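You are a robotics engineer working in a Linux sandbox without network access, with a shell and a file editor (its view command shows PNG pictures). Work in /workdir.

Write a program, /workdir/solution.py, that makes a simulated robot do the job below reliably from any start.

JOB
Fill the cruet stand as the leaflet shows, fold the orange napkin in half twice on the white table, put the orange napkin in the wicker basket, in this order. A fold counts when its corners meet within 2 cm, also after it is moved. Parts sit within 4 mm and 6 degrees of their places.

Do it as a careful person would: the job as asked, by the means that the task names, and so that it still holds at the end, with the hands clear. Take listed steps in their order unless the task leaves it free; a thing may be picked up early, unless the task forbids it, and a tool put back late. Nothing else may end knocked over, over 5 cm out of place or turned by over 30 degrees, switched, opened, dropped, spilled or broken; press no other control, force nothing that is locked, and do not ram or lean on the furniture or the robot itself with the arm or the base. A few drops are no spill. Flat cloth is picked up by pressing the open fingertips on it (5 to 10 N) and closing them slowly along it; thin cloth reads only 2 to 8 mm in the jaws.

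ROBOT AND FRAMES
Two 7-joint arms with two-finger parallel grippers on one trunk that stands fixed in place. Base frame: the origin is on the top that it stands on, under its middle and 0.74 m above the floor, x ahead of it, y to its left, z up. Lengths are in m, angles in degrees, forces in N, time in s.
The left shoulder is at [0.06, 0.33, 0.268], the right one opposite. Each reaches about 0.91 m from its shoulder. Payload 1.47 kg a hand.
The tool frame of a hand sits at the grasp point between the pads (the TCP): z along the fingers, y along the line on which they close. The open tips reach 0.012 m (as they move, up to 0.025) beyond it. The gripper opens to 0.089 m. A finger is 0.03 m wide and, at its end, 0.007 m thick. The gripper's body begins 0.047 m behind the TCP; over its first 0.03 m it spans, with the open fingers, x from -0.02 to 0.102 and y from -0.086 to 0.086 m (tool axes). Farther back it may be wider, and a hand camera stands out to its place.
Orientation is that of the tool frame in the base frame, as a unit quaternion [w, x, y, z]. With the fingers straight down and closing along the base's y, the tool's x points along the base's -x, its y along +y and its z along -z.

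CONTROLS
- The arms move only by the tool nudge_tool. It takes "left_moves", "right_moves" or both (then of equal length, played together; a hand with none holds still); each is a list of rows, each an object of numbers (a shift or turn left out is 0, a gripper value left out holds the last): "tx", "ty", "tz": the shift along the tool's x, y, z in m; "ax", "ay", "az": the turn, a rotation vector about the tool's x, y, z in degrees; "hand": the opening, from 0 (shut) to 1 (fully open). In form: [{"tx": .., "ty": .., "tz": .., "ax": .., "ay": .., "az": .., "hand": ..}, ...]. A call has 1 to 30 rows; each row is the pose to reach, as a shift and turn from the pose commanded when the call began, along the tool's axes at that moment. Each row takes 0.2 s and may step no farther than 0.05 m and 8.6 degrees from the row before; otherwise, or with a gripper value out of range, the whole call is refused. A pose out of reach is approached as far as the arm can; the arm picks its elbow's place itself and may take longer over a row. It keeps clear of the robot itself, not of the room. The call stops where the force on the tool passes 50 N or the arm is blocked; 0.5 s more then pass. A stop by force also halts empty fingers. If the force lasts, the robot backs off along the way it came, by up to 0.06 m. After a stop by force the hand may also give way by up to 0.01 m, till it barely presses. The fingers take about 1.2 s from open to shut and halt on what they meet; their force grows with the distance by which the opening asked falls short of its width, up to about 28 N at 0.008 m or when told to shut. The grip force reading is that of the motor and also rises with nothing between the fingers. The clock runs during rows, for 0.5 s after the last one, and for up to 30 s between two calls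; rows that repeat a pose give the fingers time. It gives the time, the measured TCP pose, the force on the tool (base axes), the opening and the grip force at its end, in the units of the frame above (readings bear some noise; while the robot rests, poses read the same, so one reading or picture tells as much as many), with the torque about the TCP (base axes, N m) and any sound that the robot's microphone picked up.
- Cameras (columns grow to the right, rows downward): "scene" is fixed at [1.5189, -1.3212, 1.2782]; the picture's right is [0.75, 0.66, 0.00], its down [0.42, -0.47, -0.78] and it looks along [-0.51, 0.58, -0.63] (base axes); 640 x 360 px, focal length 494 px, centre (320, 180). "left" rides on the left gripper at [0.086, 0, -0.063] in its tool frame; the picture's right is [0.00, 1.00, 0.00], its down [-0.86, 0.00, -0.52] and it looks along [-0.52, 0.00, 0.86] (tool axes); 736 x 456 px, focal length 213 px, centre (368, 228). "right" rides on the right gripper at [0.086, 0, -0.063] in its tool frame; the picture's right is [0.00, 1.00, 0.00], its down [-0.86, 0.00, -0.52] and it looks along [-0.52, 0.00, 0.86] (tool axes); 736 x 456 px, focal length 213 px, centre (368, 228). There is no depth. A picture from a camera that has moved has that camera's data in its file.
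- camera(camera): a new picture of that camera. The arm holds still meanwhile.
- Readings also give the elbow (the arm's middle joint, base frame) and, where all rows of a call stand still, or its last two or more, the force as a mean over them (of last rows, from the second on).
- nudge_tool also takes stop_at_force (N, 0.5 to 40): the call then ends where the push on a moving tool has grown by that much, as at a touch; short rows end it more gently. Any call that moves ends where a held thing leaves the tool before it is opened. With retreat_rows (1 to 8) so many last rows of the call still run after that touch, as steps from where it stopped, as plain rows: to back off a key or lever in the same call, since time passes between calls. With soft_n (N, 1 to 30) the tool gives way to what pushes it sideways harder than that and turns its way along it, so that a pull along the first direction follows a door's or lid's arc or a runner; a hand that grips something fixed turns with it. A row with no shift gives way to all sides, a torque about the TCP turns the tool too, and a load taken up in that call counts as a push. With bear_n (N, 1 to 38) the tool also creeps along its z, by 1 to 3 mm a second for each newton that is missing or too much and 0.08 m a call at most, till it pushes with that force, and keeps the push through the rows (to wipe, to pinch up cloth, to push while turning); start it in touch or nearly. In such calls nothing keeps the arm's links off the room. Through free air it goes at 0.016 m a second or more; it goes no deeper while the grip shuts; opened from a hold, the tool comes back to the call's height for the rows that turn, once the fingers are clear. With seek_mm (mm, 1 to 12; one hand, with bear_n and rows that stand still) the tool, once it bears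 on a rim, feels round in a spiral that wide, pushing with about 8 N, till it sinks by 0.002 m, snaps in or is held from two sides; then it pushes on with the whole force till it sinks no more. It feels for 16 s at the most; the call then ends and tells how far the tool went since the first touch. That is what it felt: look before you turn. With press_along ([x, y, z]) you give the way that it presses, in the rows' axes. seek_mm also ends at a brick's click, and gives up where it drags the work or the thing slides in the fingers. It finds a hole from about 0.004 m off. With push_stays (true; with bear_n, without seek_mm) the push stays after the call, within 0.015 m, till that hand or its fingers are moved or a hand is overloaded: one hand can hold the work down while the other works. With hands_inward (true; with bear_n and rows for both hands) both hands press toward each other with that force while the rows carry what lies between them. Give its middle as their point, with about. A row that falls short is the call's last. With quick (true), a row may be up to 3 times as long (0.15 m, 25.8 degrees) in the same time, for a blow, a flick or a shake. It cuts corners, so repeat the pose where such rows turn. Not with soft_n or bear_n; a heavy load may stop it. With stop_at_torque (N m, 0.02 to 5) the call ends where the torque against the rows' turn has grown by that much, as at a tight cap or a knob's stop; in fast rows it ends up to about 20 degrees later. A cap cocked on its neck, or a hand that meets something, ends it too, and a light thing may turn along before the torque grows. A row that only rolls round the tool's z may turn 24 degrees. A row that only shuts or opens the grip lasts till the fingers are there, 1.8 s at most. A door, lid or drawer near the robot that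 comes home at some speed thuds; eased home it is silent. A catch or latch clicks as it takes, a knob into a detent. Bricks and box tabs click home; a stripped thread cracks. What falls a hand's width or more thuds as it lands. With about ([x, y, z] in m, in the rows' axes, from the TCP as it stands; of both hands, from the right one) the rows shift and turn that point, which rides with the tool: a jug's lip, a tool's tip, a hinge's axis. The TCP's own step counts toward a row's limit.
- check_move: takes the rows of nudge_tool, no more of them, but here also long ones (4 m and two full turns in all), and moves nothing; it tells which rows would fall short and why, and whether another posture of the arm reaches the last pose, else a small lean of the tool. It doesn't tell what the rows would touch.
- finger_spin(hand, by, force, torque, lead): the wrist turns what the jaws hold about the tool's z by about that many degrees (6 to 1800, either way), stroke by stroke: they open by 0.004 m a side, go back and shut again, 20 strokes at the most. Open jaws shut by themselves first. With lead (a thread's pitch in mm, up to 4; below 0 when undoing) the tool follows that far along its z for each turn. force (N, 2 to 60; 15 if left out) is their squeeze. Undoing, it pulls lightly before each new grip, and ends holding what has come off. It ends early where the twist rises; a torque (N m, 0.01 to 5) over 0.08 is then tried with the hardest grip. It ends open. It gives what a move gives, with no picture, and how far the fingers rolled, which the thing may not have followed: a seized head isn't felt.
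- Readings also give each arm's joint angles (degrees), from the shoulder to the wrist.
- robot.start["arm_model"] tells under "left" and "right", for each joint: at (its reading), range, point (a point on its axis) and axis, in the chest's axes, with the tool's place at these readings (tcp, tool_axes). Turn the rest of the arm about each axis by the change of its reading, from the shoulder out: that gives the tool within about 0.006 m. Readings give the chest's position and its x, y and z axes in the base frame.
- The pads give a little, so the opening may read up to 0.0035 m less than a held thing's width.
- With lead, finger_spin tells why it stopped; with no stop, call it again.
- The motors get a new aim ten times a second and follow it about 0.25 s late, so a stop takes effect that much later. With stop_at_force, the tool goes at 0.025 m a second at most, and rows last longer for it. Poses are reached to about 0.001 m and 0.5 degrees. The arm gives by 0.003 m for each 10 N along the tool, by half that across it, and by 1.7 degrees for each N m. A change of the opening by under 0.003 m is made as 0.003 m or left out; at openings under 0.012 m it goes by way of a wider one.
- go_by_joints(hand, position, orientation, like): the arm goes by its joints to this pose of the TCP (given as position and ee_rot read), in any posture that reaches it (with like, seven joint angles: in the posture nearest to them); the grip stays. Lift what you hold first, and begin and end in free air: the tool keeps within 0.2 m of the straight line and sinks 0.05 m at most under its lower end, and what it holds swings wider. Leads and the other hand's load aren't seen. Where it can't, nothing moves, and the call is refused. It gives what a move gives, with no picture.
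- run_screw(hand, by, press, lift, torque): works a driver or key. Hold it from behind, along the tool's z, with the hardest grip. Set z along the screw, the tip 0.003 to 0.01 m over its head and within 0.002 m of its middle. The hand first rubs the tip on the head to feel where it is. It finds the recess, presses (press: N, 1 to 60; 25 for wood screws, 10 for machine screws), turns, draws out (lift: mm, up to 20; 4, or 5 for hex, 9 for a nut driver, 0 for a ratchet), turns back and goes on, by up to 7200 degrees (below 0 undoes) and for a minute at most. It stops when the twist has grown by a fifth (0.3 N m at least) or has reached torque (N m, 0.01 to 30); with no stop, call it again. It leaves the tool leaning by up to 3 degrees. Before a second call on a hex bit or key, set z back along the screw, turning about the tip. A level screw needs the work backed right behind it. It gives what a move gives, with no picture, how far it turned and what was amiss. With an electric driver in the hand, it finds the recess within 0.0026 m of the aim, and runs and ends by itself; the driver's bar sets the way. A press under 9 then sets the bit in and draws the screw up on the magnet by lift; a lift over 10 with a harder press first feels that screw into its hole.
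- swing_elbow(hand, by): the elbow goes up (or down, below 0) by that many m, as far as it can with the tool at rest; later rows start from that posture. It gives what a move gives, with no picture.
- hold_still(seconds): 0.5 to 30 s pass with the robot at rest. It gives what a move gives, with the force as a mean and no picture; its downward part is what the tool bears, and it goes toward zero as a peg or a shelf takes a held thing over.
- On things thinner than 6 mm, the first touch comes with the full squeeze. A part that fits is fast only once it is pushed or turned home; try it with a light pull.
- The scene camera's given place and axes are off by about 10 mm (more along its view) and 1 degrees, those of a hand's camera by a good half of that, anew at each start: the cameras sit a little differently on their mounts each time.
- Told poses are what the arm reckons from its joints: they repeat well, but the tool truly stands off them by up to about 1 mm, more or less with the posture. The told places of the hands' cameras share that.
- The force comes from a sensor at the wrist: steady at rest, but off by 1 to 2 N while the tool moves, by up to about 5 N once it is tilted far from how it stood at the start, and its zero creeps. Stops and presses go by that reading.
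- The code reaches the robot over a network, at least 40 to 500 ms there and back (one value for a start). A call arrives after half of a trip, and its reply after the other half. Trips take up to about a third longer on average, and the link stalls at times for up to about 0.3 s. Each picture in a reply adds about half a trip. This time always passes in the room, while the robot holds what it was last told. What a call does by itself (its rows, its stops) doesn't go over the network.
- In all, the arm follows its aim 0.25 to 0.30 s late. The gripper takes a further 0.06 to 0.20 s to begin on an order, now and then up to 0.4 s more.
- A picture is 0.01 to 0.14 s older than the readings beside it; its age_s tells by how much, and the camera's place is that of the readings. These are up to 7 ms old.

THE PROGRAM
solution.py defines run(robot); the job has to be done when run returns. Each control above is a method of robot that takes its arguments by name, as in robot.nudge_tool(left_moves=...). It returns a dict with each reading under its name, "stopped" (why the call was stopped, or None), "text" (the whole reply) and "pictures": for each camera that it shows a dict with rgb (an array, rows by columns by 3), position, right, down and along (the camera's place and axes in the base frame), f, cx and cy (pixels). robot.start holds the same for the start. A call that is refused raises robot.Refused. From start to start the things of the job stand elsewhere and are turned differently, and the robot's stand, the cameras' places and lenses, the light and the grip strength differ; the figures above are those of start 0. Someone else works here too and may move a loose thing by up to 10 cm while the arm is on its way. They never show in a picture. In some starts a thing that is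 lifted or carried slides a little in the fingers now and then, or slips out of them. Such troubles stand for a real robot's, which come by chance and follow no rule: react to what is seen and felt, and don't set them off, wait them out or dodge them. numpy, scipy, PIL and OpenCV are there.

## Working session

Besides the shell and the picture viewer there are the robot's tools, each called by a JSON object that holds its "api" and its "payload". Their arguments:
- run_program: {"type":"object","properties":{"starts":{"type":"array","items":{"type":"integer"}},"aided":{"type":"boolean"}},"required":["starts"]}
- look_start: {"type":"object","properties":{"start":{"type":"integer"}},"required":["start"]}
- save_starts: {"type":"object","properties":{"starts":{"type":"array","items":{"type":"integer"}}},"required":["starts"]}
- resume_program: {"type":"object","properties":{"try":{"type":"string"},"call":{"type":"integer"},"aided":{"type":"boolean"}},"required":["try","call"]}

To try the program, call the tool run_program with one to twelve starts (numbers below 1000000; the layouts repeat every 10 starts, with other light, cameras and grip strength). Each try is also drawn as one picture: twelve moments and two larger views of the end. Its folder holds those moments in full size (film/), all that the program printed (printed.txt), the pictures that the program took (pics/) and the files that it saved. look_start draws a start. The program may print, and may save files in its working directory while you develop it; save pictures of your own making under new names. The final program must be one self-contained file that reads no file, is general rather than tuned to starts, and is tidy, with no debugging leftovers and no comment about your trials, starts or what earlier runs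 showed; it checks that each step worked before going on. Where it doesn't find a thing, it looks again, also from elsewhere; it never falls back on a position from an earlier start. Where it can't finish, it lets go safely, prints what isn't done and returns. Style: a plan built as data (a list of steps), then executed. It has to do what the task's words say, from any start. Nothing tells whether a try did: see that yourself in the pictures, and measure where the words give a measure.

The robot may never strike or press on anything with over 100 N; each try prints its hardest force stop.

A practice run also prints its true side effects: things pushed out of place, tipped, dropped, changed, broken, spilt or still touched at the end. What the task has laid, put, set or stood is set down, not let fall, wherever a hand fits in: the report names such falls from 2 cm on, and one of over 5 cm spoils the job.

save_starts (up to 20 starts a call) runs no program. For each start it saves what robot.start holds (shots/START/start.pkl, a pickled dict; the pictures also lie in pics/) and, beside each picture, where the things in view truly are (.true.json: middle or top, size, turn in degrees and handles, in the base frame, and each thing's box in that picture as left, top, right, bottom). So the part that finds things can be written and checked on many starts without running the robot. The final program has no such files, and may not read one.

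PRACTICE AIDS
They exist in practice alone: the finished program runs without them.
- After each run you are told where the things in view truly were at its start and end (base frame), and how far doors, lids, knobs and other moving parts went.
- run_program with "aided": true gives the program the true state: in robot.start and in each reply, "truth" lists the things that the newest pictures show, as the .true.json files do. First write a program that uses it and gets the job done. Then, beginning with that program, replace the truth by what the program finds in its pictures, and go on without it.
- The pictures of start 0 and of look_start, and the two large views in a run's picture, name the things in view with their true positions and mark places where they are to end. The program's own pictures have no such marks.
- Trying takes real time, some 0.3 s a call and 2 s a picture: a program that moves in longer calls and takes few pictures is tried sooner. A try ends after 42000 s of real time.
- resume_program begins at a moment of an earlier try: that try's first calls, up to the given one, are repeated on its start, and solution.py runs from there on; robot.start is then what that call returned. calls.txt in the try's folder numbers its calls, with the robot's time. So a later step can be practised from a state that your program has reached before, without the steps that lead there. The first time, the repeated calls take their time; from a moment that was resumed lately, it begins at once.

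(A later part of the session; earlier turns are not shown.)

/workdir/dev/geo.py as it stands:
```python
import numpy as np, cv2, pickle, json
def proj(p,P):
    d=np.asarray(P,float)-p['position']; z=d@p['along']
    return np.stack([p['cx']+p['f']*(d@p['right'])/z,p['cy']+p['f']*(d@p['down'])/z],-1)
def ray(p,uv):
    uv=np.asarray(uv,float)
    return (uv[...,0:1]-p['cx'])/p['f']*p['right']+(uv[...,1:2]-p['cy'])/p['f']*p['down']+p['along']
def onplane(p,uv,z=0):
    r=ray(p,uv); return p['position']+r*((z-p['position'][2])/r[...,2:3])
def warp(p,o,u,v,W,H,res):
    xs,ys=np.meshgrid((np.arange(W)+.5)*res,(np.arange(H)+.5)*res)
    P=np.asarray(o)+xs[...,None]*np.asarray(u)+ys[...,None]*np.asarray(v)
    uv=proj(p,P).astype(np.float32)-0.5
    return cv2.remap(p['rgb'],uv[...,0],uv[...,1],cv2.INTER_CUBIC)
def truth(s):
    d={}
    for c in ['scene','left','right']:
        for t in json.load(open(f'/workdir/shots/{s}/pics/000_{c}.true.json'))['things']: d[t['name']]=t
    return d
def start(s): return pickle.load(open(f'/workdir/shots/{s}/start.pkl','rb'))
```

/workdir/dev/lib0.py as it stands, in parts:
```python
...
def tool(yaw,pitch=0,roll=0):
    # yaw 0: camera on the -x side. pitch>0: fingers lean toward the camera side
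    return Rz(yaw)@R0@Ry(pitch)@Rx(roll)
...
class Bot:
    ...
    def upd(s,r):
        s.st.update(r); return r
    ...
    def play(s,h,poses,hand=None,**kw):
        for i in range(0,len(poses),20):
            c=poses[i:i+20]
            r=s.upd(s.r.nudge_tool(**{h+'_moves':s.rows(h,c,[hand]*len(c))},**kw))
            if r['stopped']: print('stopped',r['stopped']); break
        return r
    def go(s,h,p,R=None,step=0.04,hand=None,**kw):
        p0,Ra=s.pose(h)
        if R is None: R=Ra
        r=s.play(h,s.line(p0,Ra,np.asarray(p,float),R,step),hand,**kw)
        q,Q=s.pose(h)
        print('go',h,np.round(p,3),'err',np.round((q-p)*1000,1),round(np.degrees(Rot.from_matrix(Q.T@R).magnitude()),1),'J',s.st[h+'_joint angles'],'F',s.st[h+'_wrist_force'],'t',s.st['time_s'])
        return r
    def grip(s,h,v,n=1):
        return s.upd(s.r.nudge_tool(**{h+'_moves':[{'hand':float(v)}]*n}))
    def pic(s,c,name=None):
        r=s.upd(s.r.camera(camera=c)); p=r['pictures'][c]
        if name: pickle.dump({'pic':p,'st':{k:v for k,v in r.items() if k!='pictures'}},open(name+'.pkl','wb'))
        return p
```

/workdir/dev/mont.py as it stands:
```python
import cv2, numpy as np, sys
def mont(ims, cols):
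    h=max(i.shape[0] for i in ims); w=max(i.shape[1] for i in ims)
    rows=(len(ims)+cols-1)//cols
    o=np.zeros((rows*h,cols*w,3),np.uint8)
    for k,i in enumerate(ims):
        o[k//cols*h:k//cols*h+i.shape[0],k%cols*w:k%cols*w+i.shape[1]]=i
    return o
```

View /workdir/view/a.png

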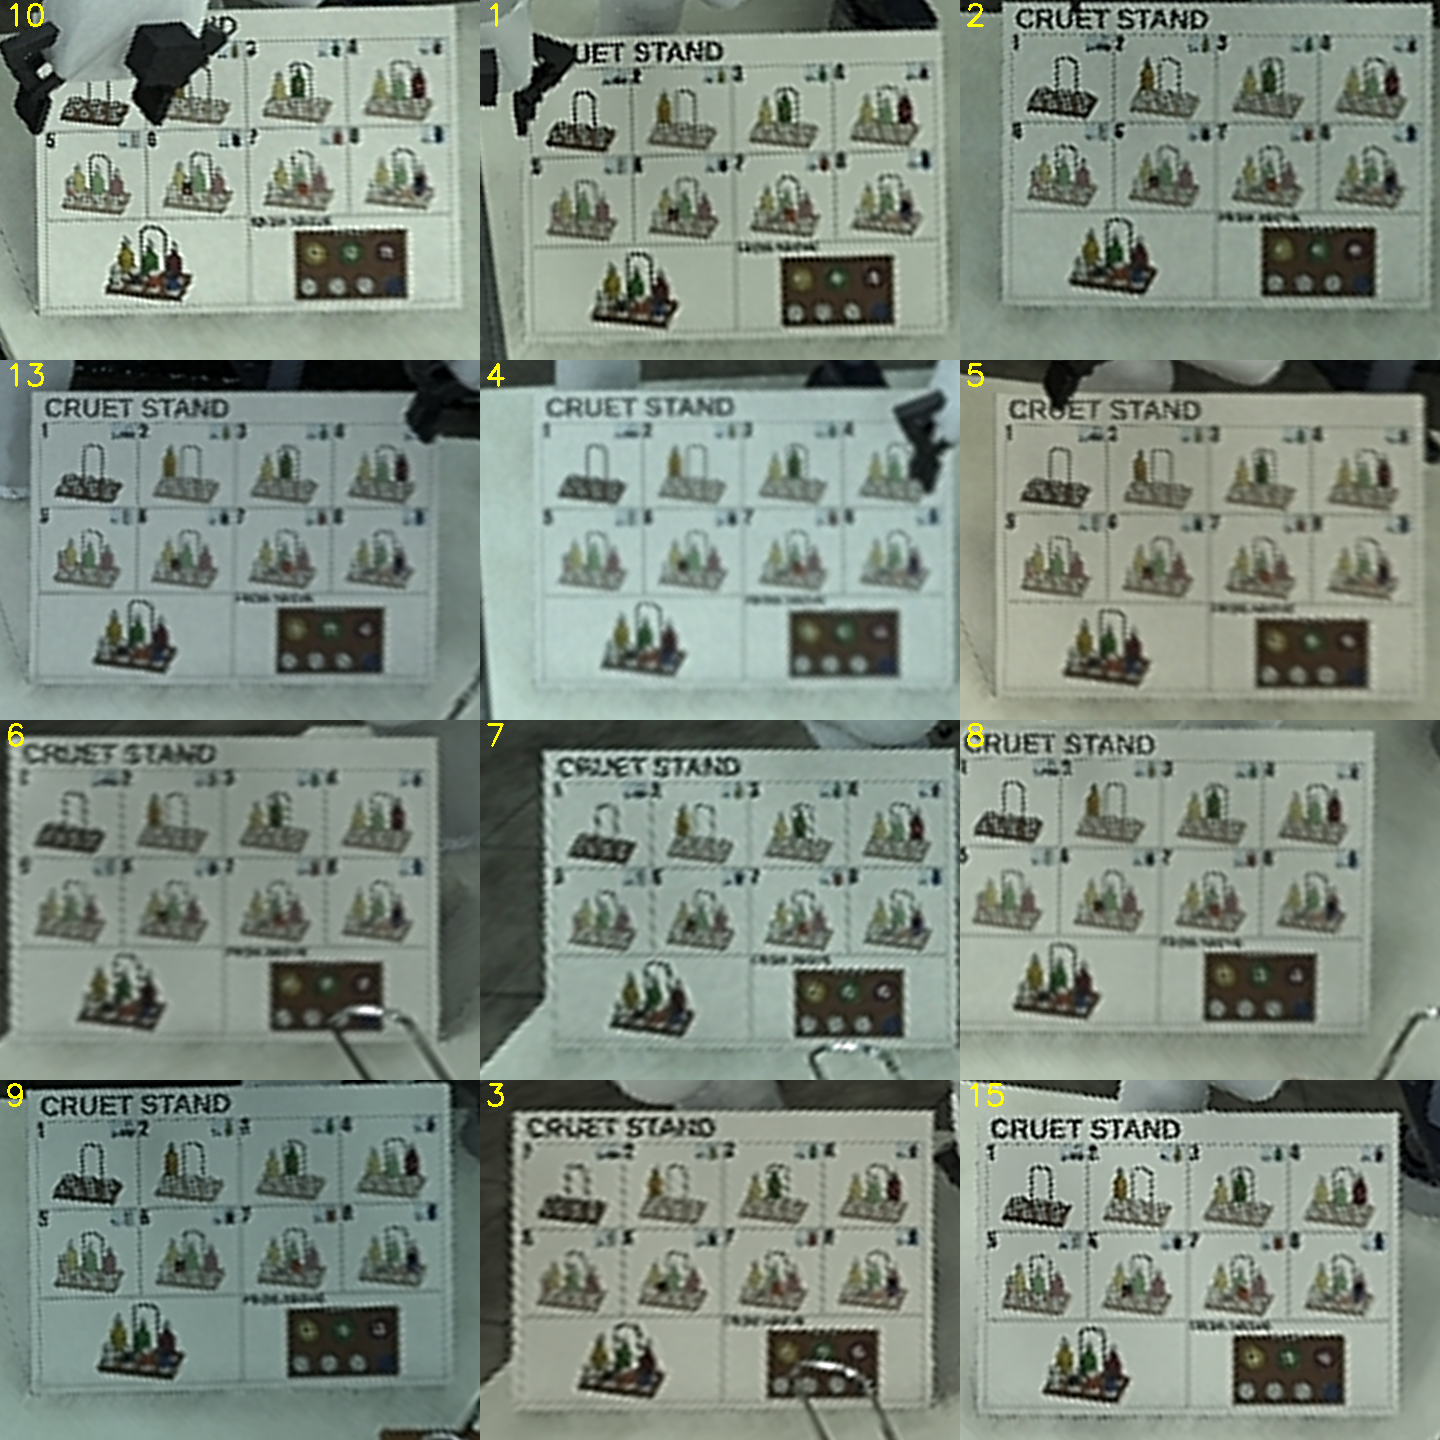

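View /workdir/view/b.png

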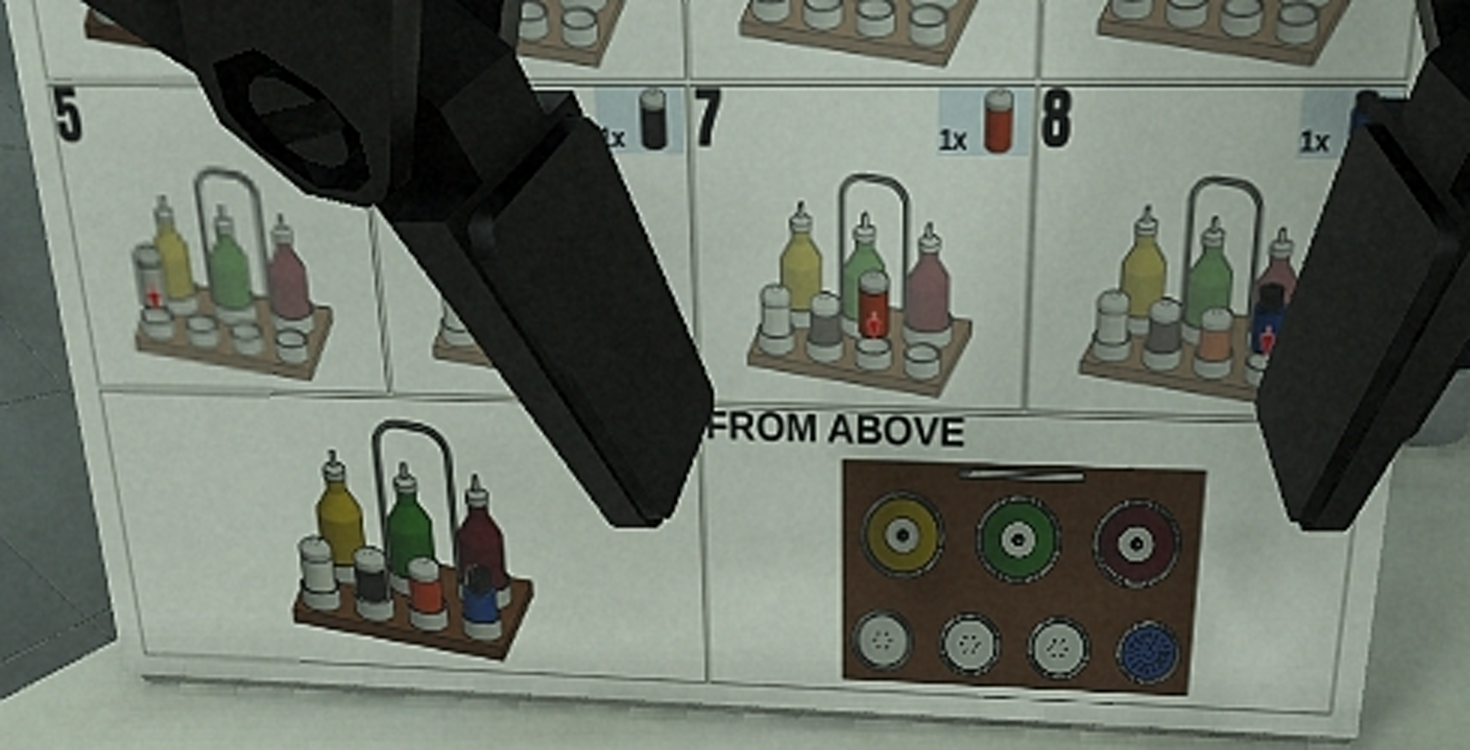

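View /workdir/view/c.png

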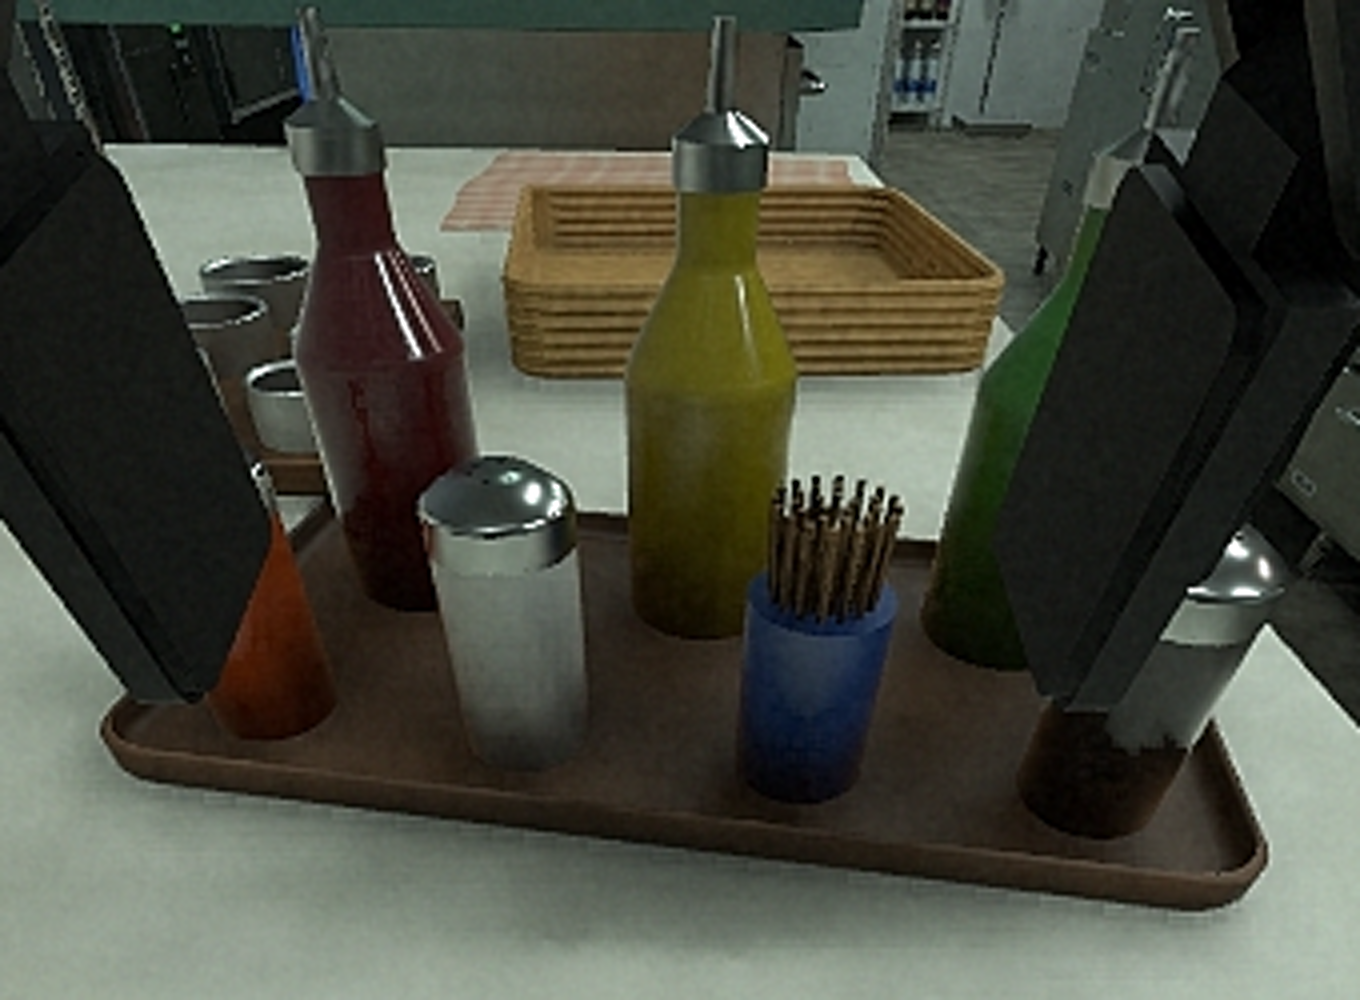

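```bash
cd /workdir; python3 -c "
import sys; sys.path.insert(0,'dev')
from geo import *
from scipy.spatial.transform import Rotation as Rot
K={}
for s in range(20):
    st=start(s); K[s]=st['pictures']['scene']['position'].tolist()
    if s<4:
      for h in ['left','right']:
        q=st[h+'_ee_rot']; R=Rot.from_quat([q[1],q[2],q[3],q[0]]).as_matrix(); p=st['pictures'][h]
        print(s,h,np.round(R.T@(p['position']-st[h+'_position']),4),np.round(R.T@p['along'],4),np.round(R.T@p['right'],4))
open('dev/keys.py','w').write('KEYS='+repr(K)+'''
def which(robot):
    p=robot.start['pictures']['scene']['position']
    for k,v in KEYS.items():
        if np.abs(np.array(v)-p).max()<1e-3: return k
''')
"
cat > dev/e2.py <<'E'
def nap(r):
    for t in r.get('truth') or []:
        if t['name']=='orange napkin': return t
def look(b,tag,cams=('scene',)):
    for c in cams:
        b.pic(c,f'{tag}_{c}')
    t=nap(b.st); print(tag,t and (t.get('own_corners'),t.get('top_z'),t.get('lies_open'),{k:v for k,v in t.items() if k not in('name','centre','corners','own_corners','top_z','lies_open')}))
    return t
def pinch(b,h,p,R,op,force=7):
    b.go(h,[p[0],p[1],0.05],R,hand=op/0.089)
    r=b.go(h,[p[0],p[1],0.032],R)
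    r=b.go(h,[p[0],p[1],0.005],R,stop_at_force=2)
    print('touch',b.st[h+'_position'],b.st[h+'_wrist_force'],b.st[h+'_opening'])
    n=int(op/0.003)
    rows=[{}]*3+[{'hand':float(v)} for v in np.linspace(op/0.089,0,n)]+[{'hand':0.0}]*2
    r=b.upd(b.r.nudge_tool(**{h+'_moves':rows},bear_n=force))
    print('pinched',r['stopped'],r[h+'_position'],r[h+'_wrist_force'],r[h+'_opening'],r[h+'_finger_force'],r['time_s'])
def run(robot):
    k=which(robot); b=Bot(robot); h='left'
    t0=time.time()
    t=nap(robot.start); C=np.array(t['corners'])[:,:2]
    c=C.mean(0)
    nr,nl,fr,fl=[C[np.argmax((C-c)@np.array(d))] for d in [(-1,-1),(-1,1),(1,-1),(1,1)]]
    a=(nr+fr)/2; e=(nl+fl)/2; u=(e-a)/np.linalg.norm(e-a)
    yaw=np.degrees(np.arctan2(u[1],u[0]))+90
    b.go(h,[0.5,0.3,0.25],tool(90))
    b.go(h,[c[0]-0.02,c[1],0.22],tool(yaw,-15))
    look(b,'s0',('left',))
    op={0:0.04,10:0.06}.get(k,0.04); ins=op/2+0.008
    R=tool(yaw)
    p=a+u*ins; q=e-u*ins
    pinch(b,h,p,R,op)
    look(b,'s1',('left',))
    b.go(h,[*(p+u*0.01),0.06],R,step=0.015)
    print('opening',b.st[h+'_opening'],b.st[h+'_finger_force'])
    look(b,'s2',('left','scene'))
    L=np.linalg.norm(q-p)
    def arc(t0,t1,n): return [(np.array([*(p+u*L*(1-np.cos(t))/2),0.03+0.11*np.sin(t)]),R) for t in np.linspace(t0,t1,n)]
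    b.play(h,arc(0.45,np.pi/2,10))
    look(b,'s3',('left','scene'))
    b.play(h,arc(np.pi/2+0.1,np.pi,14))
    look(b,'s4',('left','scene'))
    b.grip(h,0.5)
    b.go(h,[*q,0.1],R,step=0.02)
    b.go(h,[c[0]-0.02,c[1]+0.08,0.22],tool(yaw,-15))
    look(b,'s5',('left','scene'))
E
cat dev/lib0.py dev/keys.py dev/e2.py > solution.py
```

```text
0 left [ 0.0858  0.0004 -0.0642] [-0.5173 -0.0017  0.8558] [-1.9e-03  1.0e+00  9.0e-04]
0 right [ 0.0863  0.0001 -0.0629] [-0.5183 -0.0015  0.8551] [-9.0e-04  1.0e+00  1.2e-03]
1 left [ 0.0862 -0.0004 -0.0643] [-0.5186 -0.001   0.855 ] [-1.5e-03  1.0e+00  2.0e-04]
1 right [ 0.0861 -0.0001 -0.0631] [-5.190e-01 -8.000e-04  8.547e-01] [-2.e-04  1.e+00  9.e-04]
2 left [ 0.0868  0.0001 -0.064 ] [-5.178e-01 -1.000e-04  8.554e-01] [-1.e-03  1.e+00 -5.e-04]
2 right [ 0.0864  0.0001 -0.0631] [-5.182e-01 -5.000e-04  8.553e-01] [-1.e-04  1.e+00  5.e-04]
3 left [ 0.0856  0.0003 -0.0639] [-5.180e-01 -4.000e-04  8.554e-01] [0.0012 1.     0.0012]
3 right [ 0.086   0.0002 -0.0631] [-5.169e-01 -3.000e-04  8.560e-01] [2.e-04 1.e+00 5.e-04]
```

{"api": "run_program", "payload": {"starts": [0,10], "aided": true}}

```text
start 0: the program ran to its end; ended at 29 s after 22 calls; force stops 0; side effects: none; picture: runs/004_start0/film.png
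truly, at the start (base frame, m): cruet stand middle [0.485, -0.145, 0.082], turned 90.0 degrees; table oil bottle middle [0.676, -0.338, 0.068], turned 81.0 degrees; green sauce bottle middle [0.765, -0.353, 0.068], turned 81.0 degrees; table vinegar bottle middle [0.587, -0.323, 0.068], turned 81.0 degrees; table salt shaker middle [0.629, -0.406, 0.037], turned 81.0 degrees; table pepper shaker middle [0.767, -0.429, 0.037], turned 81.0 degrees; table paprika shaker middle [0.56, -0.394, 0.037], turned 81.0 degrees; toothpick holder middle [0.698, -0.418, 0.037], turned 81.0 degrees; orange napkin middle [0.663, 0.375, 0.0], its own corners [[0.838, 0.196, 0.001], [0.839, 0.54, 0.001], [0.497, 0.547, 0.001], [0.496, 0.203, 0.001]], 100% lying open; white table top [0.39, -0.025, 0.0], turned 90.0 degrees; wicker basket inside top [0.7, 0.006, 0.004], turned 94.0 degrees; cruet leaflet middle [0.229, -0.368, 0.133], turned 86.0 degrees
truly, at the end (base frame, m): cruet stand middle [0.485, -0.145, 0.082], turned 90.0 degrees; table oil bottle middle [0.676, -0.338, 0.068], turned 81.0 degrees; green sauce bottle middle [0.765, -0.353, 0.068], turned 81.0 degrees; table vinegar bottle middle [0.587, -0.323, 0.068], turned 81.0 degrees; table salt shaker middle [0.629, -0.406, 0.037], turned 81.0 degrees; table pepper shaker middle [0.767, -0.429, 0.037], turned 81.0 degrees; table paprika shaker middle [0.56, -0.394, 0.037], turned 81.0 degrees; toothpick holder middle [0.698, -0.418, 0.037], turned 81.0 degrees; orange napkin middle [0.656, 0.448, 0.006], its own corners [[0.682, 0.412, 0.002], [0.822, 0.521, 0.001], [0.491, 0.525, 0.001], [0.649, 0.393, 0.013]], 44% lying open; white table top [0.39, -0.025, 0.0], turned 90.0 degrees; wicker basket inside top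 [0.7, 0.006, 0.004], turned 94.0 degrees; burger press plunger middle [0.49, 0.72, 0.302], slid to -0.0 (shut 0.0, open 0.085); cruet leaflet middle [0.229, -0.368, 0.133], turned 86.0 degrees
truly, parts that move: burger press plunger slides from 0 (shut) to 85 (open) mm: -0 at the start, -0 to -0 on the way, -0 at the end; fork drawer slides from 0 (shut) to 352 (open) mm: 0 at the start, 0 to 0 on the way, 0 at the end; towel drawer slides from 0 (shut) to 352 (open) mm: 0 at the start, 0 to 0 on the way, 0 at the end
go left [0.5  0.3  0.25] err [ 1.   0.  -0.8] 0.1 J [39.1, -7.2, -33.7, 119.9, -4.4, 66.2, -82.5] F [0.0, 0.0, -0.7] t 3.0
go left [0.648 0.372 0.22 ] err [-0.3 -1.2  0.8] 0.2 J [17.8, 45.3, -39.9, 58.9, 23.3, 98.4, -16.1] F [0.1, -0.1, 0.4] t 6.3
s0 ([[0.838, 0.196, 0.001], [0.839, 0.54, 0.001], [0.497, 0.547, 0.001], [0.496, 0.203, 0.001]], 0.002, 1.0, {})
go left [0.667 0.227 0.05 ] err [-0.5  0.3  0.7] 0.1 J [37.5, 46.4, -36.3, 89.2, 31.7, 55.0, -9.0] F [-0.1, 0.0, 0.3] t 8.3
go left [0.667 0.227 0.032] err [ 0.7  0.8 -0.8] 0.1 J [36.6, 48.3, -35.1, 88.9, 32.6, 53.2, -9.5] F [0.2, 0.2, 0.3] t 9.1
stopped stopped in row 1 (left hand): the force on the tool changed by as much as was asked; the commanded pose now lies on the row's line, as far along as the tool got
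go left [0.667 0.227 0.005] err [ 0.2  0.  20.6] 0.1 J [37.5, 49.4, -36.2, 88.9, 34.3, 53.1, -10.3] F [-0.1, -0.1, 0.9] t 10.2
touch [0.6673, 0.2275, 0.0256] [-0.1, -0.1, 0.9] 0.0396
pinched None [0.6696, 0.2271, 0.0258] [0.3, -0.4, 6.7] 0.002 17.9 16.6
s1 ([[0.809, 0.177, 0.001], [0.836, 0.52, 0.001], [0.495, 0.524, 0.001], [0.513, 0.181, 0.001]], 0.023, 0.97, {})
go left [0.667 0.237 0.06 ] err [-2.1 -0.3 -5.4] 0.6 J [37.9, 46.1, -37.6, 89.7, 31.7, 55.5, -9.6] F [0.2, 0.0, -0.1] t 17.9
opening 0.002 17.8
s2 ([[0.789, 0.179, 0.001], [0.836, 0.52, 0.001], [0.495, 0.525, 0.001], [0.521, 0.183, 0.001]], 0.048, 0.93, {})
s3 ([[0.667, 0.345, 0.025], [0.836, 0.52, 0.001], [0.495, 0.524, 0.001], [0.648, 0.319, 0.001]], 0.129, 0.6, {})
s4 ([[0.678, 0.424, 0.003], [0.824, 0.527, 0.001], [0.49, 0.527, 0.001], [0.65, 0.401, 0.013]], 0.036, 0.43, {})
go left [0.668 0.516 0.1  ] err [-0.5  2.4  2.2] 0.3 J [11.0, 46.9, -40.6, 80.6, 31.9, 64.0, -34.5] F [0.0, 0.3, 0.0] t 27.6
go left [0.648 0.452 0.22 ] err [-0.3  1.   0.2] 0.6 J [9.1, 48.2, -39.9, 54.0, 22.6, 99.4, -22.8] F [-0.4, 0.9, -0.6] t 29.0
s5 ([[0.682, 0.412, 0.002], [0.822, 0.521, 0.001], [0.491, 0.525, 0.001], [0.649, 0.393, 0.013]], 0.038, 0.44, {})

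start 10: the program ran to its end; ended at 34 s after 22 calls; force stops 0; side effects: none; picture: runs/004_start10/film.png
truly, at the start (base frame, m): cruet stand middle [0.485, -0.145, 0.082], turned 90.0 degrees; table oil bottle middle [0.676, -0.338, 0.068], turned 81.0 degrees; green sauce bottle middle [0.765, -0.353, 0.068], turned 81.0 degrees; table vinegar bottle middle [0.587, -0.323, 0.068], turned 81.0 degrees; table salt shaker middle [0.629, -0.406, 0.037], turned 81.0 degrees; table pepper shaker middle [0.767, -0.429, 0.037], turned 81.0 degrees; table paprika shaker middle [0.56, -0.394, 0.037], turned 81.0 degrees; toothpick holder middle [0.698, -0.418, 0.037], turned 81.0 degrees; orange napkin middle [0.663, 0.375, 0.0], its own corners [[0.838, 0.196, 0.001], [0.839, 0.54, 0.001], [0.497, 0.547, 0.001], [0.496, 0.203, 0.001]], 100% lying open; white table top [0.39, -0.025, 0.0], turned 90.0 degrees; wicker basket inside top [0.7, 0.006, 0.004], turned 94.0 degrees; cruet leaflet middle [0.229, -0.368, 0.133], turned 86.0 degrees; wicker basket middle [0.7, 0.006, 0.019], turned 94.0 degrees
truly, at the end (base frame, m): cruet stand middle [0.485, -0.145, 0.082], turned 90.0 degrees; table oil bottle middle [0.676, -0.338, 0.068], turned 81.0 degrees; green sauce bottle middle [0.765, -0.353, 0.068], turned 81.0 degrees; table vinegar bottle middle [0.587, -0.323, 0.068], turned 81.0 degrees; table salt shaker middle [0.629, -0.406, 0.037], turned 81.0 degrees; table pepper shaker middle [0.767, -0.429, 0.037], turned 81.0 degrees; table paprika shaker middle [0.56, -0.394, 0.037], turned 81.0 degrees; toothpick holder middle [0.698, -0.418, 0.037], turned 81.0 degrees; orange napkin middle [0.666, 0.454, 0.007], its own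 corners [[0.748, 0.411, 0.011], [0.838, 0.491, 0.001], [0.499, 0.514, 0.001], [0.672, 0.418, 0.006]], 39% lying open; white table top [0.39, -0.025, 0.0], turned 90.0 degrees; wicker basket inside top [0.7, 0.006, 0.004], turned 94.0 degrees; burger press plunger middle [0.49, 0.72, 0.302], slid to -0.0 (shut 0.0, open 0.085); cruet leaflet middle [0.229, -0.368, 0.133], turned 86.0 degrees
truly, parts that move: burger press plunger slides from 0 (shut) to 85 (open) mm: -0 at the start, -0 to -0 on the way, -0 at the end; fork drawer slides from 0 (shut) to 352 (open) mm: 0 at the start, 0 to 0 on the way, 0 at the end; towel drawer slides from 0 (shut) to 352 (open) mm: 0 at the start, 0 to 0 on the way, 0 at the end
go left [0.5  0.3  0.25] err [ 0.3 -0.2 -0.2] 0.3 J [25.5, -6.4, -20.6, 119.8, -2.5, 66.4, -84.0] F [0.1, -0.2, -0.2] t 3.3
go left [0.648 0.372 0.22 ] err [ 0.2 -0.5 -0.4] 0.4 J [12.4, 43.0, -29.0, 59.1, 16.2, 96.9, -12.9] F [-0.4, 0.3, -0.1] t 6.8
s0 ([[0.838, 0.196, 0.001], [0.839, 0.54, 0.001], [0.497, 0.547, 0.001], [0.496, 0.203, 0.001]], 0.002, 1.0, {})
go left [0.667 0.237 0.05 ] err [ 1.3 -1.2  1. ] 0.1 J [29.1, 43.1, -25.9, 89.6, 22.1, 52.4, -4.4] F [0.0, 0.0, 0.0] t 9.3
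go left [0.667 0.237 0.032] err [1.3 0.9 0.7] 0.3 J [28.5, 44.6, -25.0, 90.3, 22.9, 50.0, -5.1] F [0.0, 0.3, -0.1] t 10.3
stopped stopped in row 1 (left hand): the force on the tool changed by as much as was asked; the commanded pose now lies on the row's line, as far along as the tool got
go left [0.667 0.237 0.005] err [-0.3  0.5 17.6] 0.3 J [28.3, 45.4, -24.5, 90.7, 23.1, 48.8, -5.2] F [-0.1, 0.2, 0.6] t 11.8
touch [0.6668, 0.238, 0.0226] [-0.1, 0.2, 0.6] 0.06
pinched None [0.6691, 0.2366, 0.026] [0.0, -1.1, 7.9] 0.0025 21.6 17.9
s1 ([[0.793, 0.163, 0.001], [0.841, 0.504, 0.001], [0.499, 0.517, 0.001], [0.517, 0.175, 0.001]], 0.025, 0.92, {})
go left [0.667 0.247 0.06 ] err [-2.   1.4 -5.6] 0.4 J [27.7, 41.8, -25.4, 90.8, 21.3, 52.5, -5.3] F [-0.1, -0.1, -0.3] t 19.6
opening 0.0025 21.7
s2 ([[0.767, 0.172, 0.001], [0.841, 0.502, 0.001], [0.499, 0.519, 0.001], [0.536, 0.182, 0.001]], 0.054, 0.89, {})
s3 ([[0.706, 0.324, 0.041], [0.838, 0.493, 0.001], [0.499, 0.513, 0.001], [0.675, 0.351, 0.038]], 0.14, 0.53, {})
s4 ([[0.745, 0.414, 0.014], [0.838, 0.491, 0.001], [0.499, 0.514, 0.001], [0.672, 0.419, 0.006]], 0.045, 0.39, {})
go left [0.668 0.506 0.1  ] err [-0.5 -0.2 -0.4] 0.3 J [4.2, 42.2, -27.8, 82.8, 21.2, 60.0, -28.1] F [-0.1, 0.2, -0.4] t 31.8
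go left [0.648 0.452 0.22 ] err [ 1.  -0.6  0.7] 0.4 J [4.0, 47.0, -29.5, 52.2, 16.0, 99.5, -19.6] F [-0.1, 0.3, 0.7] t 33.5
s5 ([[0.748, 0.411, 0.011], [0.838, 0.491, 0.001], [0.499, 0.514, 0.001], [0.672, 0.418, 0.006]], 0.05, 0.39, {})
```

```bash
cd /workdir; cat > dev/show.py <<'E'
import sys; sys.path.insert(0,'/workdir/dev')
from mont import *
import pickle
def L(run,n):
    d=pickle.load(open(f'/workdir/runs/{run}/{n}.pkl','rb'))['pic']
    i=d['rgb'][...,::-1]
    if 'scene' not in n: i=i[::-1,::-1]
    i=np.ascontiguousarray(i); cv2.putText(i,n,(5,20),0,0.7,(0,255,255),2); return i
if __name__=='__main__':
    cv2.imwrite('/workdir/view/a.png',mont([L(sys.argv[1],n) for n in sys.argv[2:]],2))
E
python3 dev/show.py 004_start0 s0_left s1_left s2_left s3_left s4_left s5_left; ls -la --time-style=full-iso runs/004_start0 runs/004_start10 | head -50
```

```text
runs/004_start0:
total 9960
drwxr-xr-x 4 agent agent    4096 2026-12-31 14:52:40.162455714 +0000 .
drwxr-xr-x 6 agent agent    4096 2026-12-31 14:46:46.386471601 +0000 ..
-rw-r--r-- 1 agent agent     408 1970-01-01 00:00:00.000000000 +0000 calls.txt
drwxr-xr-x 2 agent agent    4096 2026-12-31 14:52:40.150455714 +0000 film
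-rw-r--r-- 1 agent agent 1310206 1970-01-01 00:00:00.000000000 +0000 film.png
drwxr-xr-x 2 agent agent    4096 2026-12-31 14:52:20.931367292 +0000 pics
-rw-r--r-- 1 agent agent    1995 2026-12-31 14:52:20.944985249 +0000 printed.txt
-rw-r--r-- 1 agent agent 1009504 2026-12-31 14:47:06.836527542 +0000 s0_left.pkl
-rw-r--r-- 1 agent agent 1009338 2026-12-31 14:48:58.760181185 +0000 s1_left.pkl
-rw-r--r-- 1 agent agent 1009338 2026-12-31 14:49:22.504984651 +0000 s2_left.pkl
-rw-r--r-- 1 agent agent  693690 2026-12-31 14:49:25.510464455 +0000 s2_scene.pkl
-rw-r--r-- 1 agent agent 1009504 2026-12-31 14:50:08.929874340 +0000 s3_left.pkl
-rw-r--r-- 1 agent agent  693856 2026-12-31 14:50:11.803748209 +0000 s3_scene.pkl
-rw-r--r-- 1 agent agent 1009846 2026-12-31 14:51:20.534459290 +0000 s4_left.pkl
-rw-r--r-- 1 agent agent  694198 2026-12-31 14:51:23.313552449 +0000 s4_scene.pkl
-rw-r--r-- 1 agent agent 1009377 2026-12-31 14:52:19.327106914 +0000 s5_left.pkl
-rw-r--r-- 1 agent agent  693729 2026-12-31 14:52:20.944985249 +0000 s5_scene.pkl
-rw-r--r-- 1 agent agent    5582 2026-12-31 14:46:43.041478259 +0000 solution.py

runs/004_start10:
total 10152
drwxr-xr-x 4 agent agent    4096 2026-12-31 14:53:38.782453081 +0000 .
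drwxr-xr-x 6 agent agent    4096 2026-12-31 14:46:46.386471601 +0000 ..
-rw-r--r-- 1 agent agent     409 1970-01-01 00:00:00.000000000 +0000 calls.txt
drwxr-xr-x 2 agent agent    4096 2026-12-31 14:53:38.770453082 +0000 film
-rw-r--r-- 1 agent agent 1507070 1970-01-01 00:00:00.000000000 +0000 film.png
drwxr-xr-x 2 agent agent    4096 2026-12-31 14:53:20.324040914 +0000 pics
-rw-r--r-- 1 agent agent    1996 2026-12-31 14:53:20.337387560 +0000 printed.txt
-rw-r--r-- 1 agent agent 1009504 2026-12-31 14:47:12.542470427 +0000 s0_left.pkl
-rw-r--r-- 1 agent agent 1009338 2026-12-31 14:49:13.864492746 +0000 s1_left.pkl
-rw-r--r-- 1 agent agent 1009338 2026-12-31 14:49:48.655875547 +0000 s2_left.pkl
-rw-r--r-- 1 agent agent  693690 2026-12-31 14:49:56.700495278 +0000 s2_scene.pkl
-rw-r--r-- 1 agent agent 1009504 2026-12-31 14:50:58.987270579 +0000 s3_left.pkl
-rw-r--r-- 1 agent agent  693856 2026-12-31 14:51:07.796785600 +0000 s3_scene.pkl
-rw-r--r-- 1 agent agent 1009722 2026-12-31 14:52:22.219663774 +0000 s4_left.pkl
-rw-r--r-- 1 agent agent  694074 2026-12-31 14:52:30.073169965 +0000 s4_scene.pkl
-rw-r--r-- 1 agent agent 1009377 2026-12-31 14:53:18.085897641 +0000 s5_left.pkl
-rw-r--r-- 1 agent agent  693729 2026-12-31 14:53:20.337387560 +0000 s5_scene.pkl
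-rw-r--r-- 1 agent agent    5582 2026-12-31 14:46:46.389847072 +0000 solution.py
```

View /workdir/view/a.png

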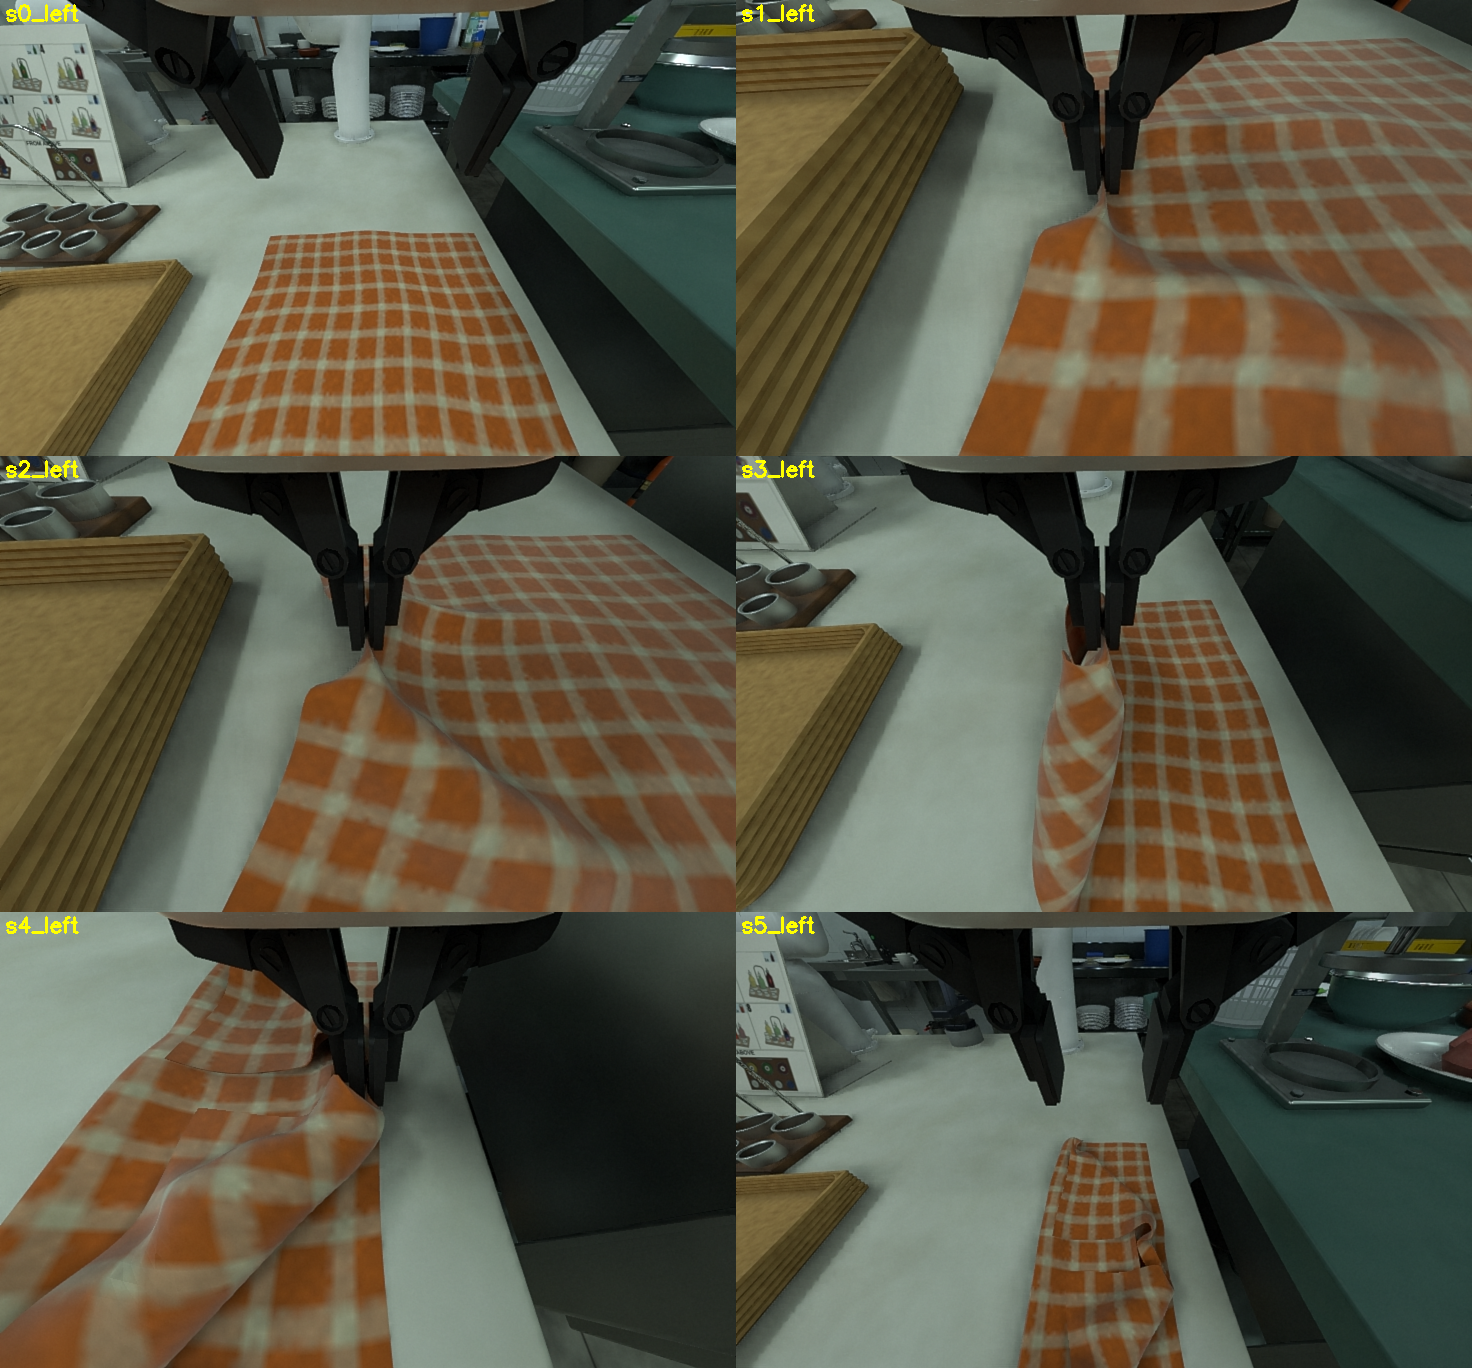

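```bash
cd /workdir; cat > dev/m1.py <<'E'
import sys; sys.path.insert(0,'dev')
from geo import *
from mont import *
ims=[]
for s in [0,1,3,4]:
    p=start(s)['pictures']['left']
    ims.append(np.ascontiguousarray(p['rgb'][...,::-1]))
cv2.imwrite('view/a.png',mont(ims,2))
# green table edge: fit a line in each picture, intersect the planes
def green_edge(p,side):
    im=p['rgb'].astype(float); 
    return im
ps=[pickle.load(open(f'runs/004_start0/{n}.pkl','rb'))['pic'] for n in ['s0_left','s5_left']]
# points read on the top edge (pictures were shown turned by 180 degrees)
def un(x,y): return (736-x,456-y)
E
python3 dev/m1.py; python3 - <<'E'
import sys; sys.path.insert(0,'/workdir/dev')
from geo import *
for z in [0.08,0.1,0.12,0.14,0.16,0.18]:
    out=[]
    p=start(0)['pictures']['left']; out.append(onplane(p,[[736,65],[590,360]],z))
    p=pickle.load(open('/workdir/runs/004_start0/s0_left.pkl','rb'))['pic']; out.append(onplane(p,[[736-736,456-345],[736-492,456-160]],z))
    print(z,np.round(np.vstack(out)[:,:2],3).tolist())
E
```

```text
0.08 [[0.237, 0.611], [0.917, 0.798], [0.693, 0.656], [0.383, 0.599]]
0.1 [[0.239, 0.584], [0.878, 0.759], [0.699, 0.625], [0.423, 0.574]]
0.12 [[0.241, 0.556], [0.839, 0.72], [0.705, 0.593], [0.463, 0.549]]
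0.14 [[0.243, 0.529], [0.8, 0.681], [0.711, 0.562], [0.504, 0.523]]
0.16 [[0.246, 0.501], [0.761, 0.642], [0.717, 0.53], [0.544, 0.498]]
0.18 [[0.248, 0.473], [0.722, 0.604], [0.723, 0.499], [0.584, 0.473]]
```

View /workdir/view/a.png

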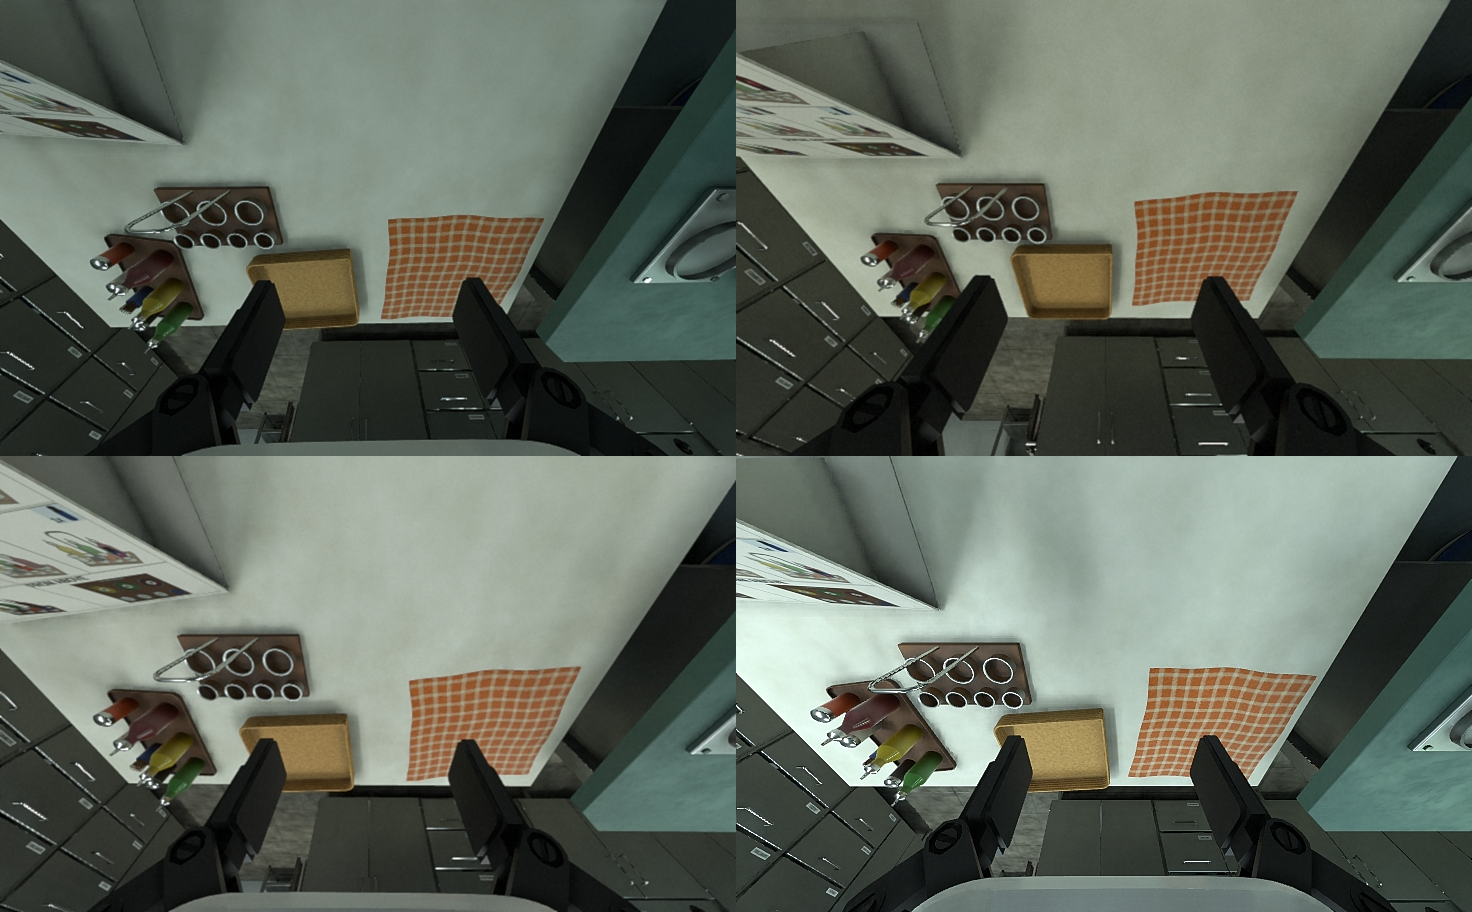

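```bash
cd /workdir; python3 - <<'E'
import sys; sys.path.insert(0,'/workdir/dev')
from geo import *
from mont import *
for z in [0.08,0.1,0.12,0.14,0.16,0.18]:
    out=[]
    p=start(0)['pictures']['left']; out.append(onplane(p,[[736,68],[561,361]],z))
    p=pickle.load(open('/workdir/runs/004_start0/s5_left.pkl','rb'))['pic']; out.append(onplane(p,[[736-(1425-736),456-(1366-912)],[736-(1200-736),456-(1060-912)]],z))
    print(z,np.round(np.vstack(out)[:,:2],3).tolist())
p=pickle.load(open('/workdir/runs/004_start0/s5_left.pkl','rb'))['pic']
i=np.ascontiguousarray(p['rgb'][::-1,::-1,::-1]); i=cv2.resize(np.clip(i[:,368:]*1.6,0,255).astype(np.uint8),None,fx=2,fy=2)
j=cv2.resize(start(7)['pictures']['scene']['rgb'][130:,380:,::-1],None,fx=3,fy=3,interpolation=cv2.INTER_CUBIC)
cv2.imwrite('view/a.png',mont([i,j],2))
E
```

```text
0.08 [[0.24, 0.614], [0.923, 0.717], [0.751, 0.64], [0.331, 0.648]]
0.1 [[0.242, 0.586], [0.883, 0.683], [0.75, 0.619], [0.377, 0.626]]
0.12 [[0.244, 0.558], [0.844, 0.649], [0.75, 0.599], [0.423, 0.604]]
0.14 [[0.246, 0.531], [0.805, 0.615], [0.749, 0.578], [0.469, 0.583]]
0.16 [[0.248, 0.503], [0.765, 0.581], [0.749, 0.557], [0.515, 0.561]]
0.18 [[0.25, 0.475], [0.726, 0.547], [0.749, 0.536], [0.561, 0.539]]
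```

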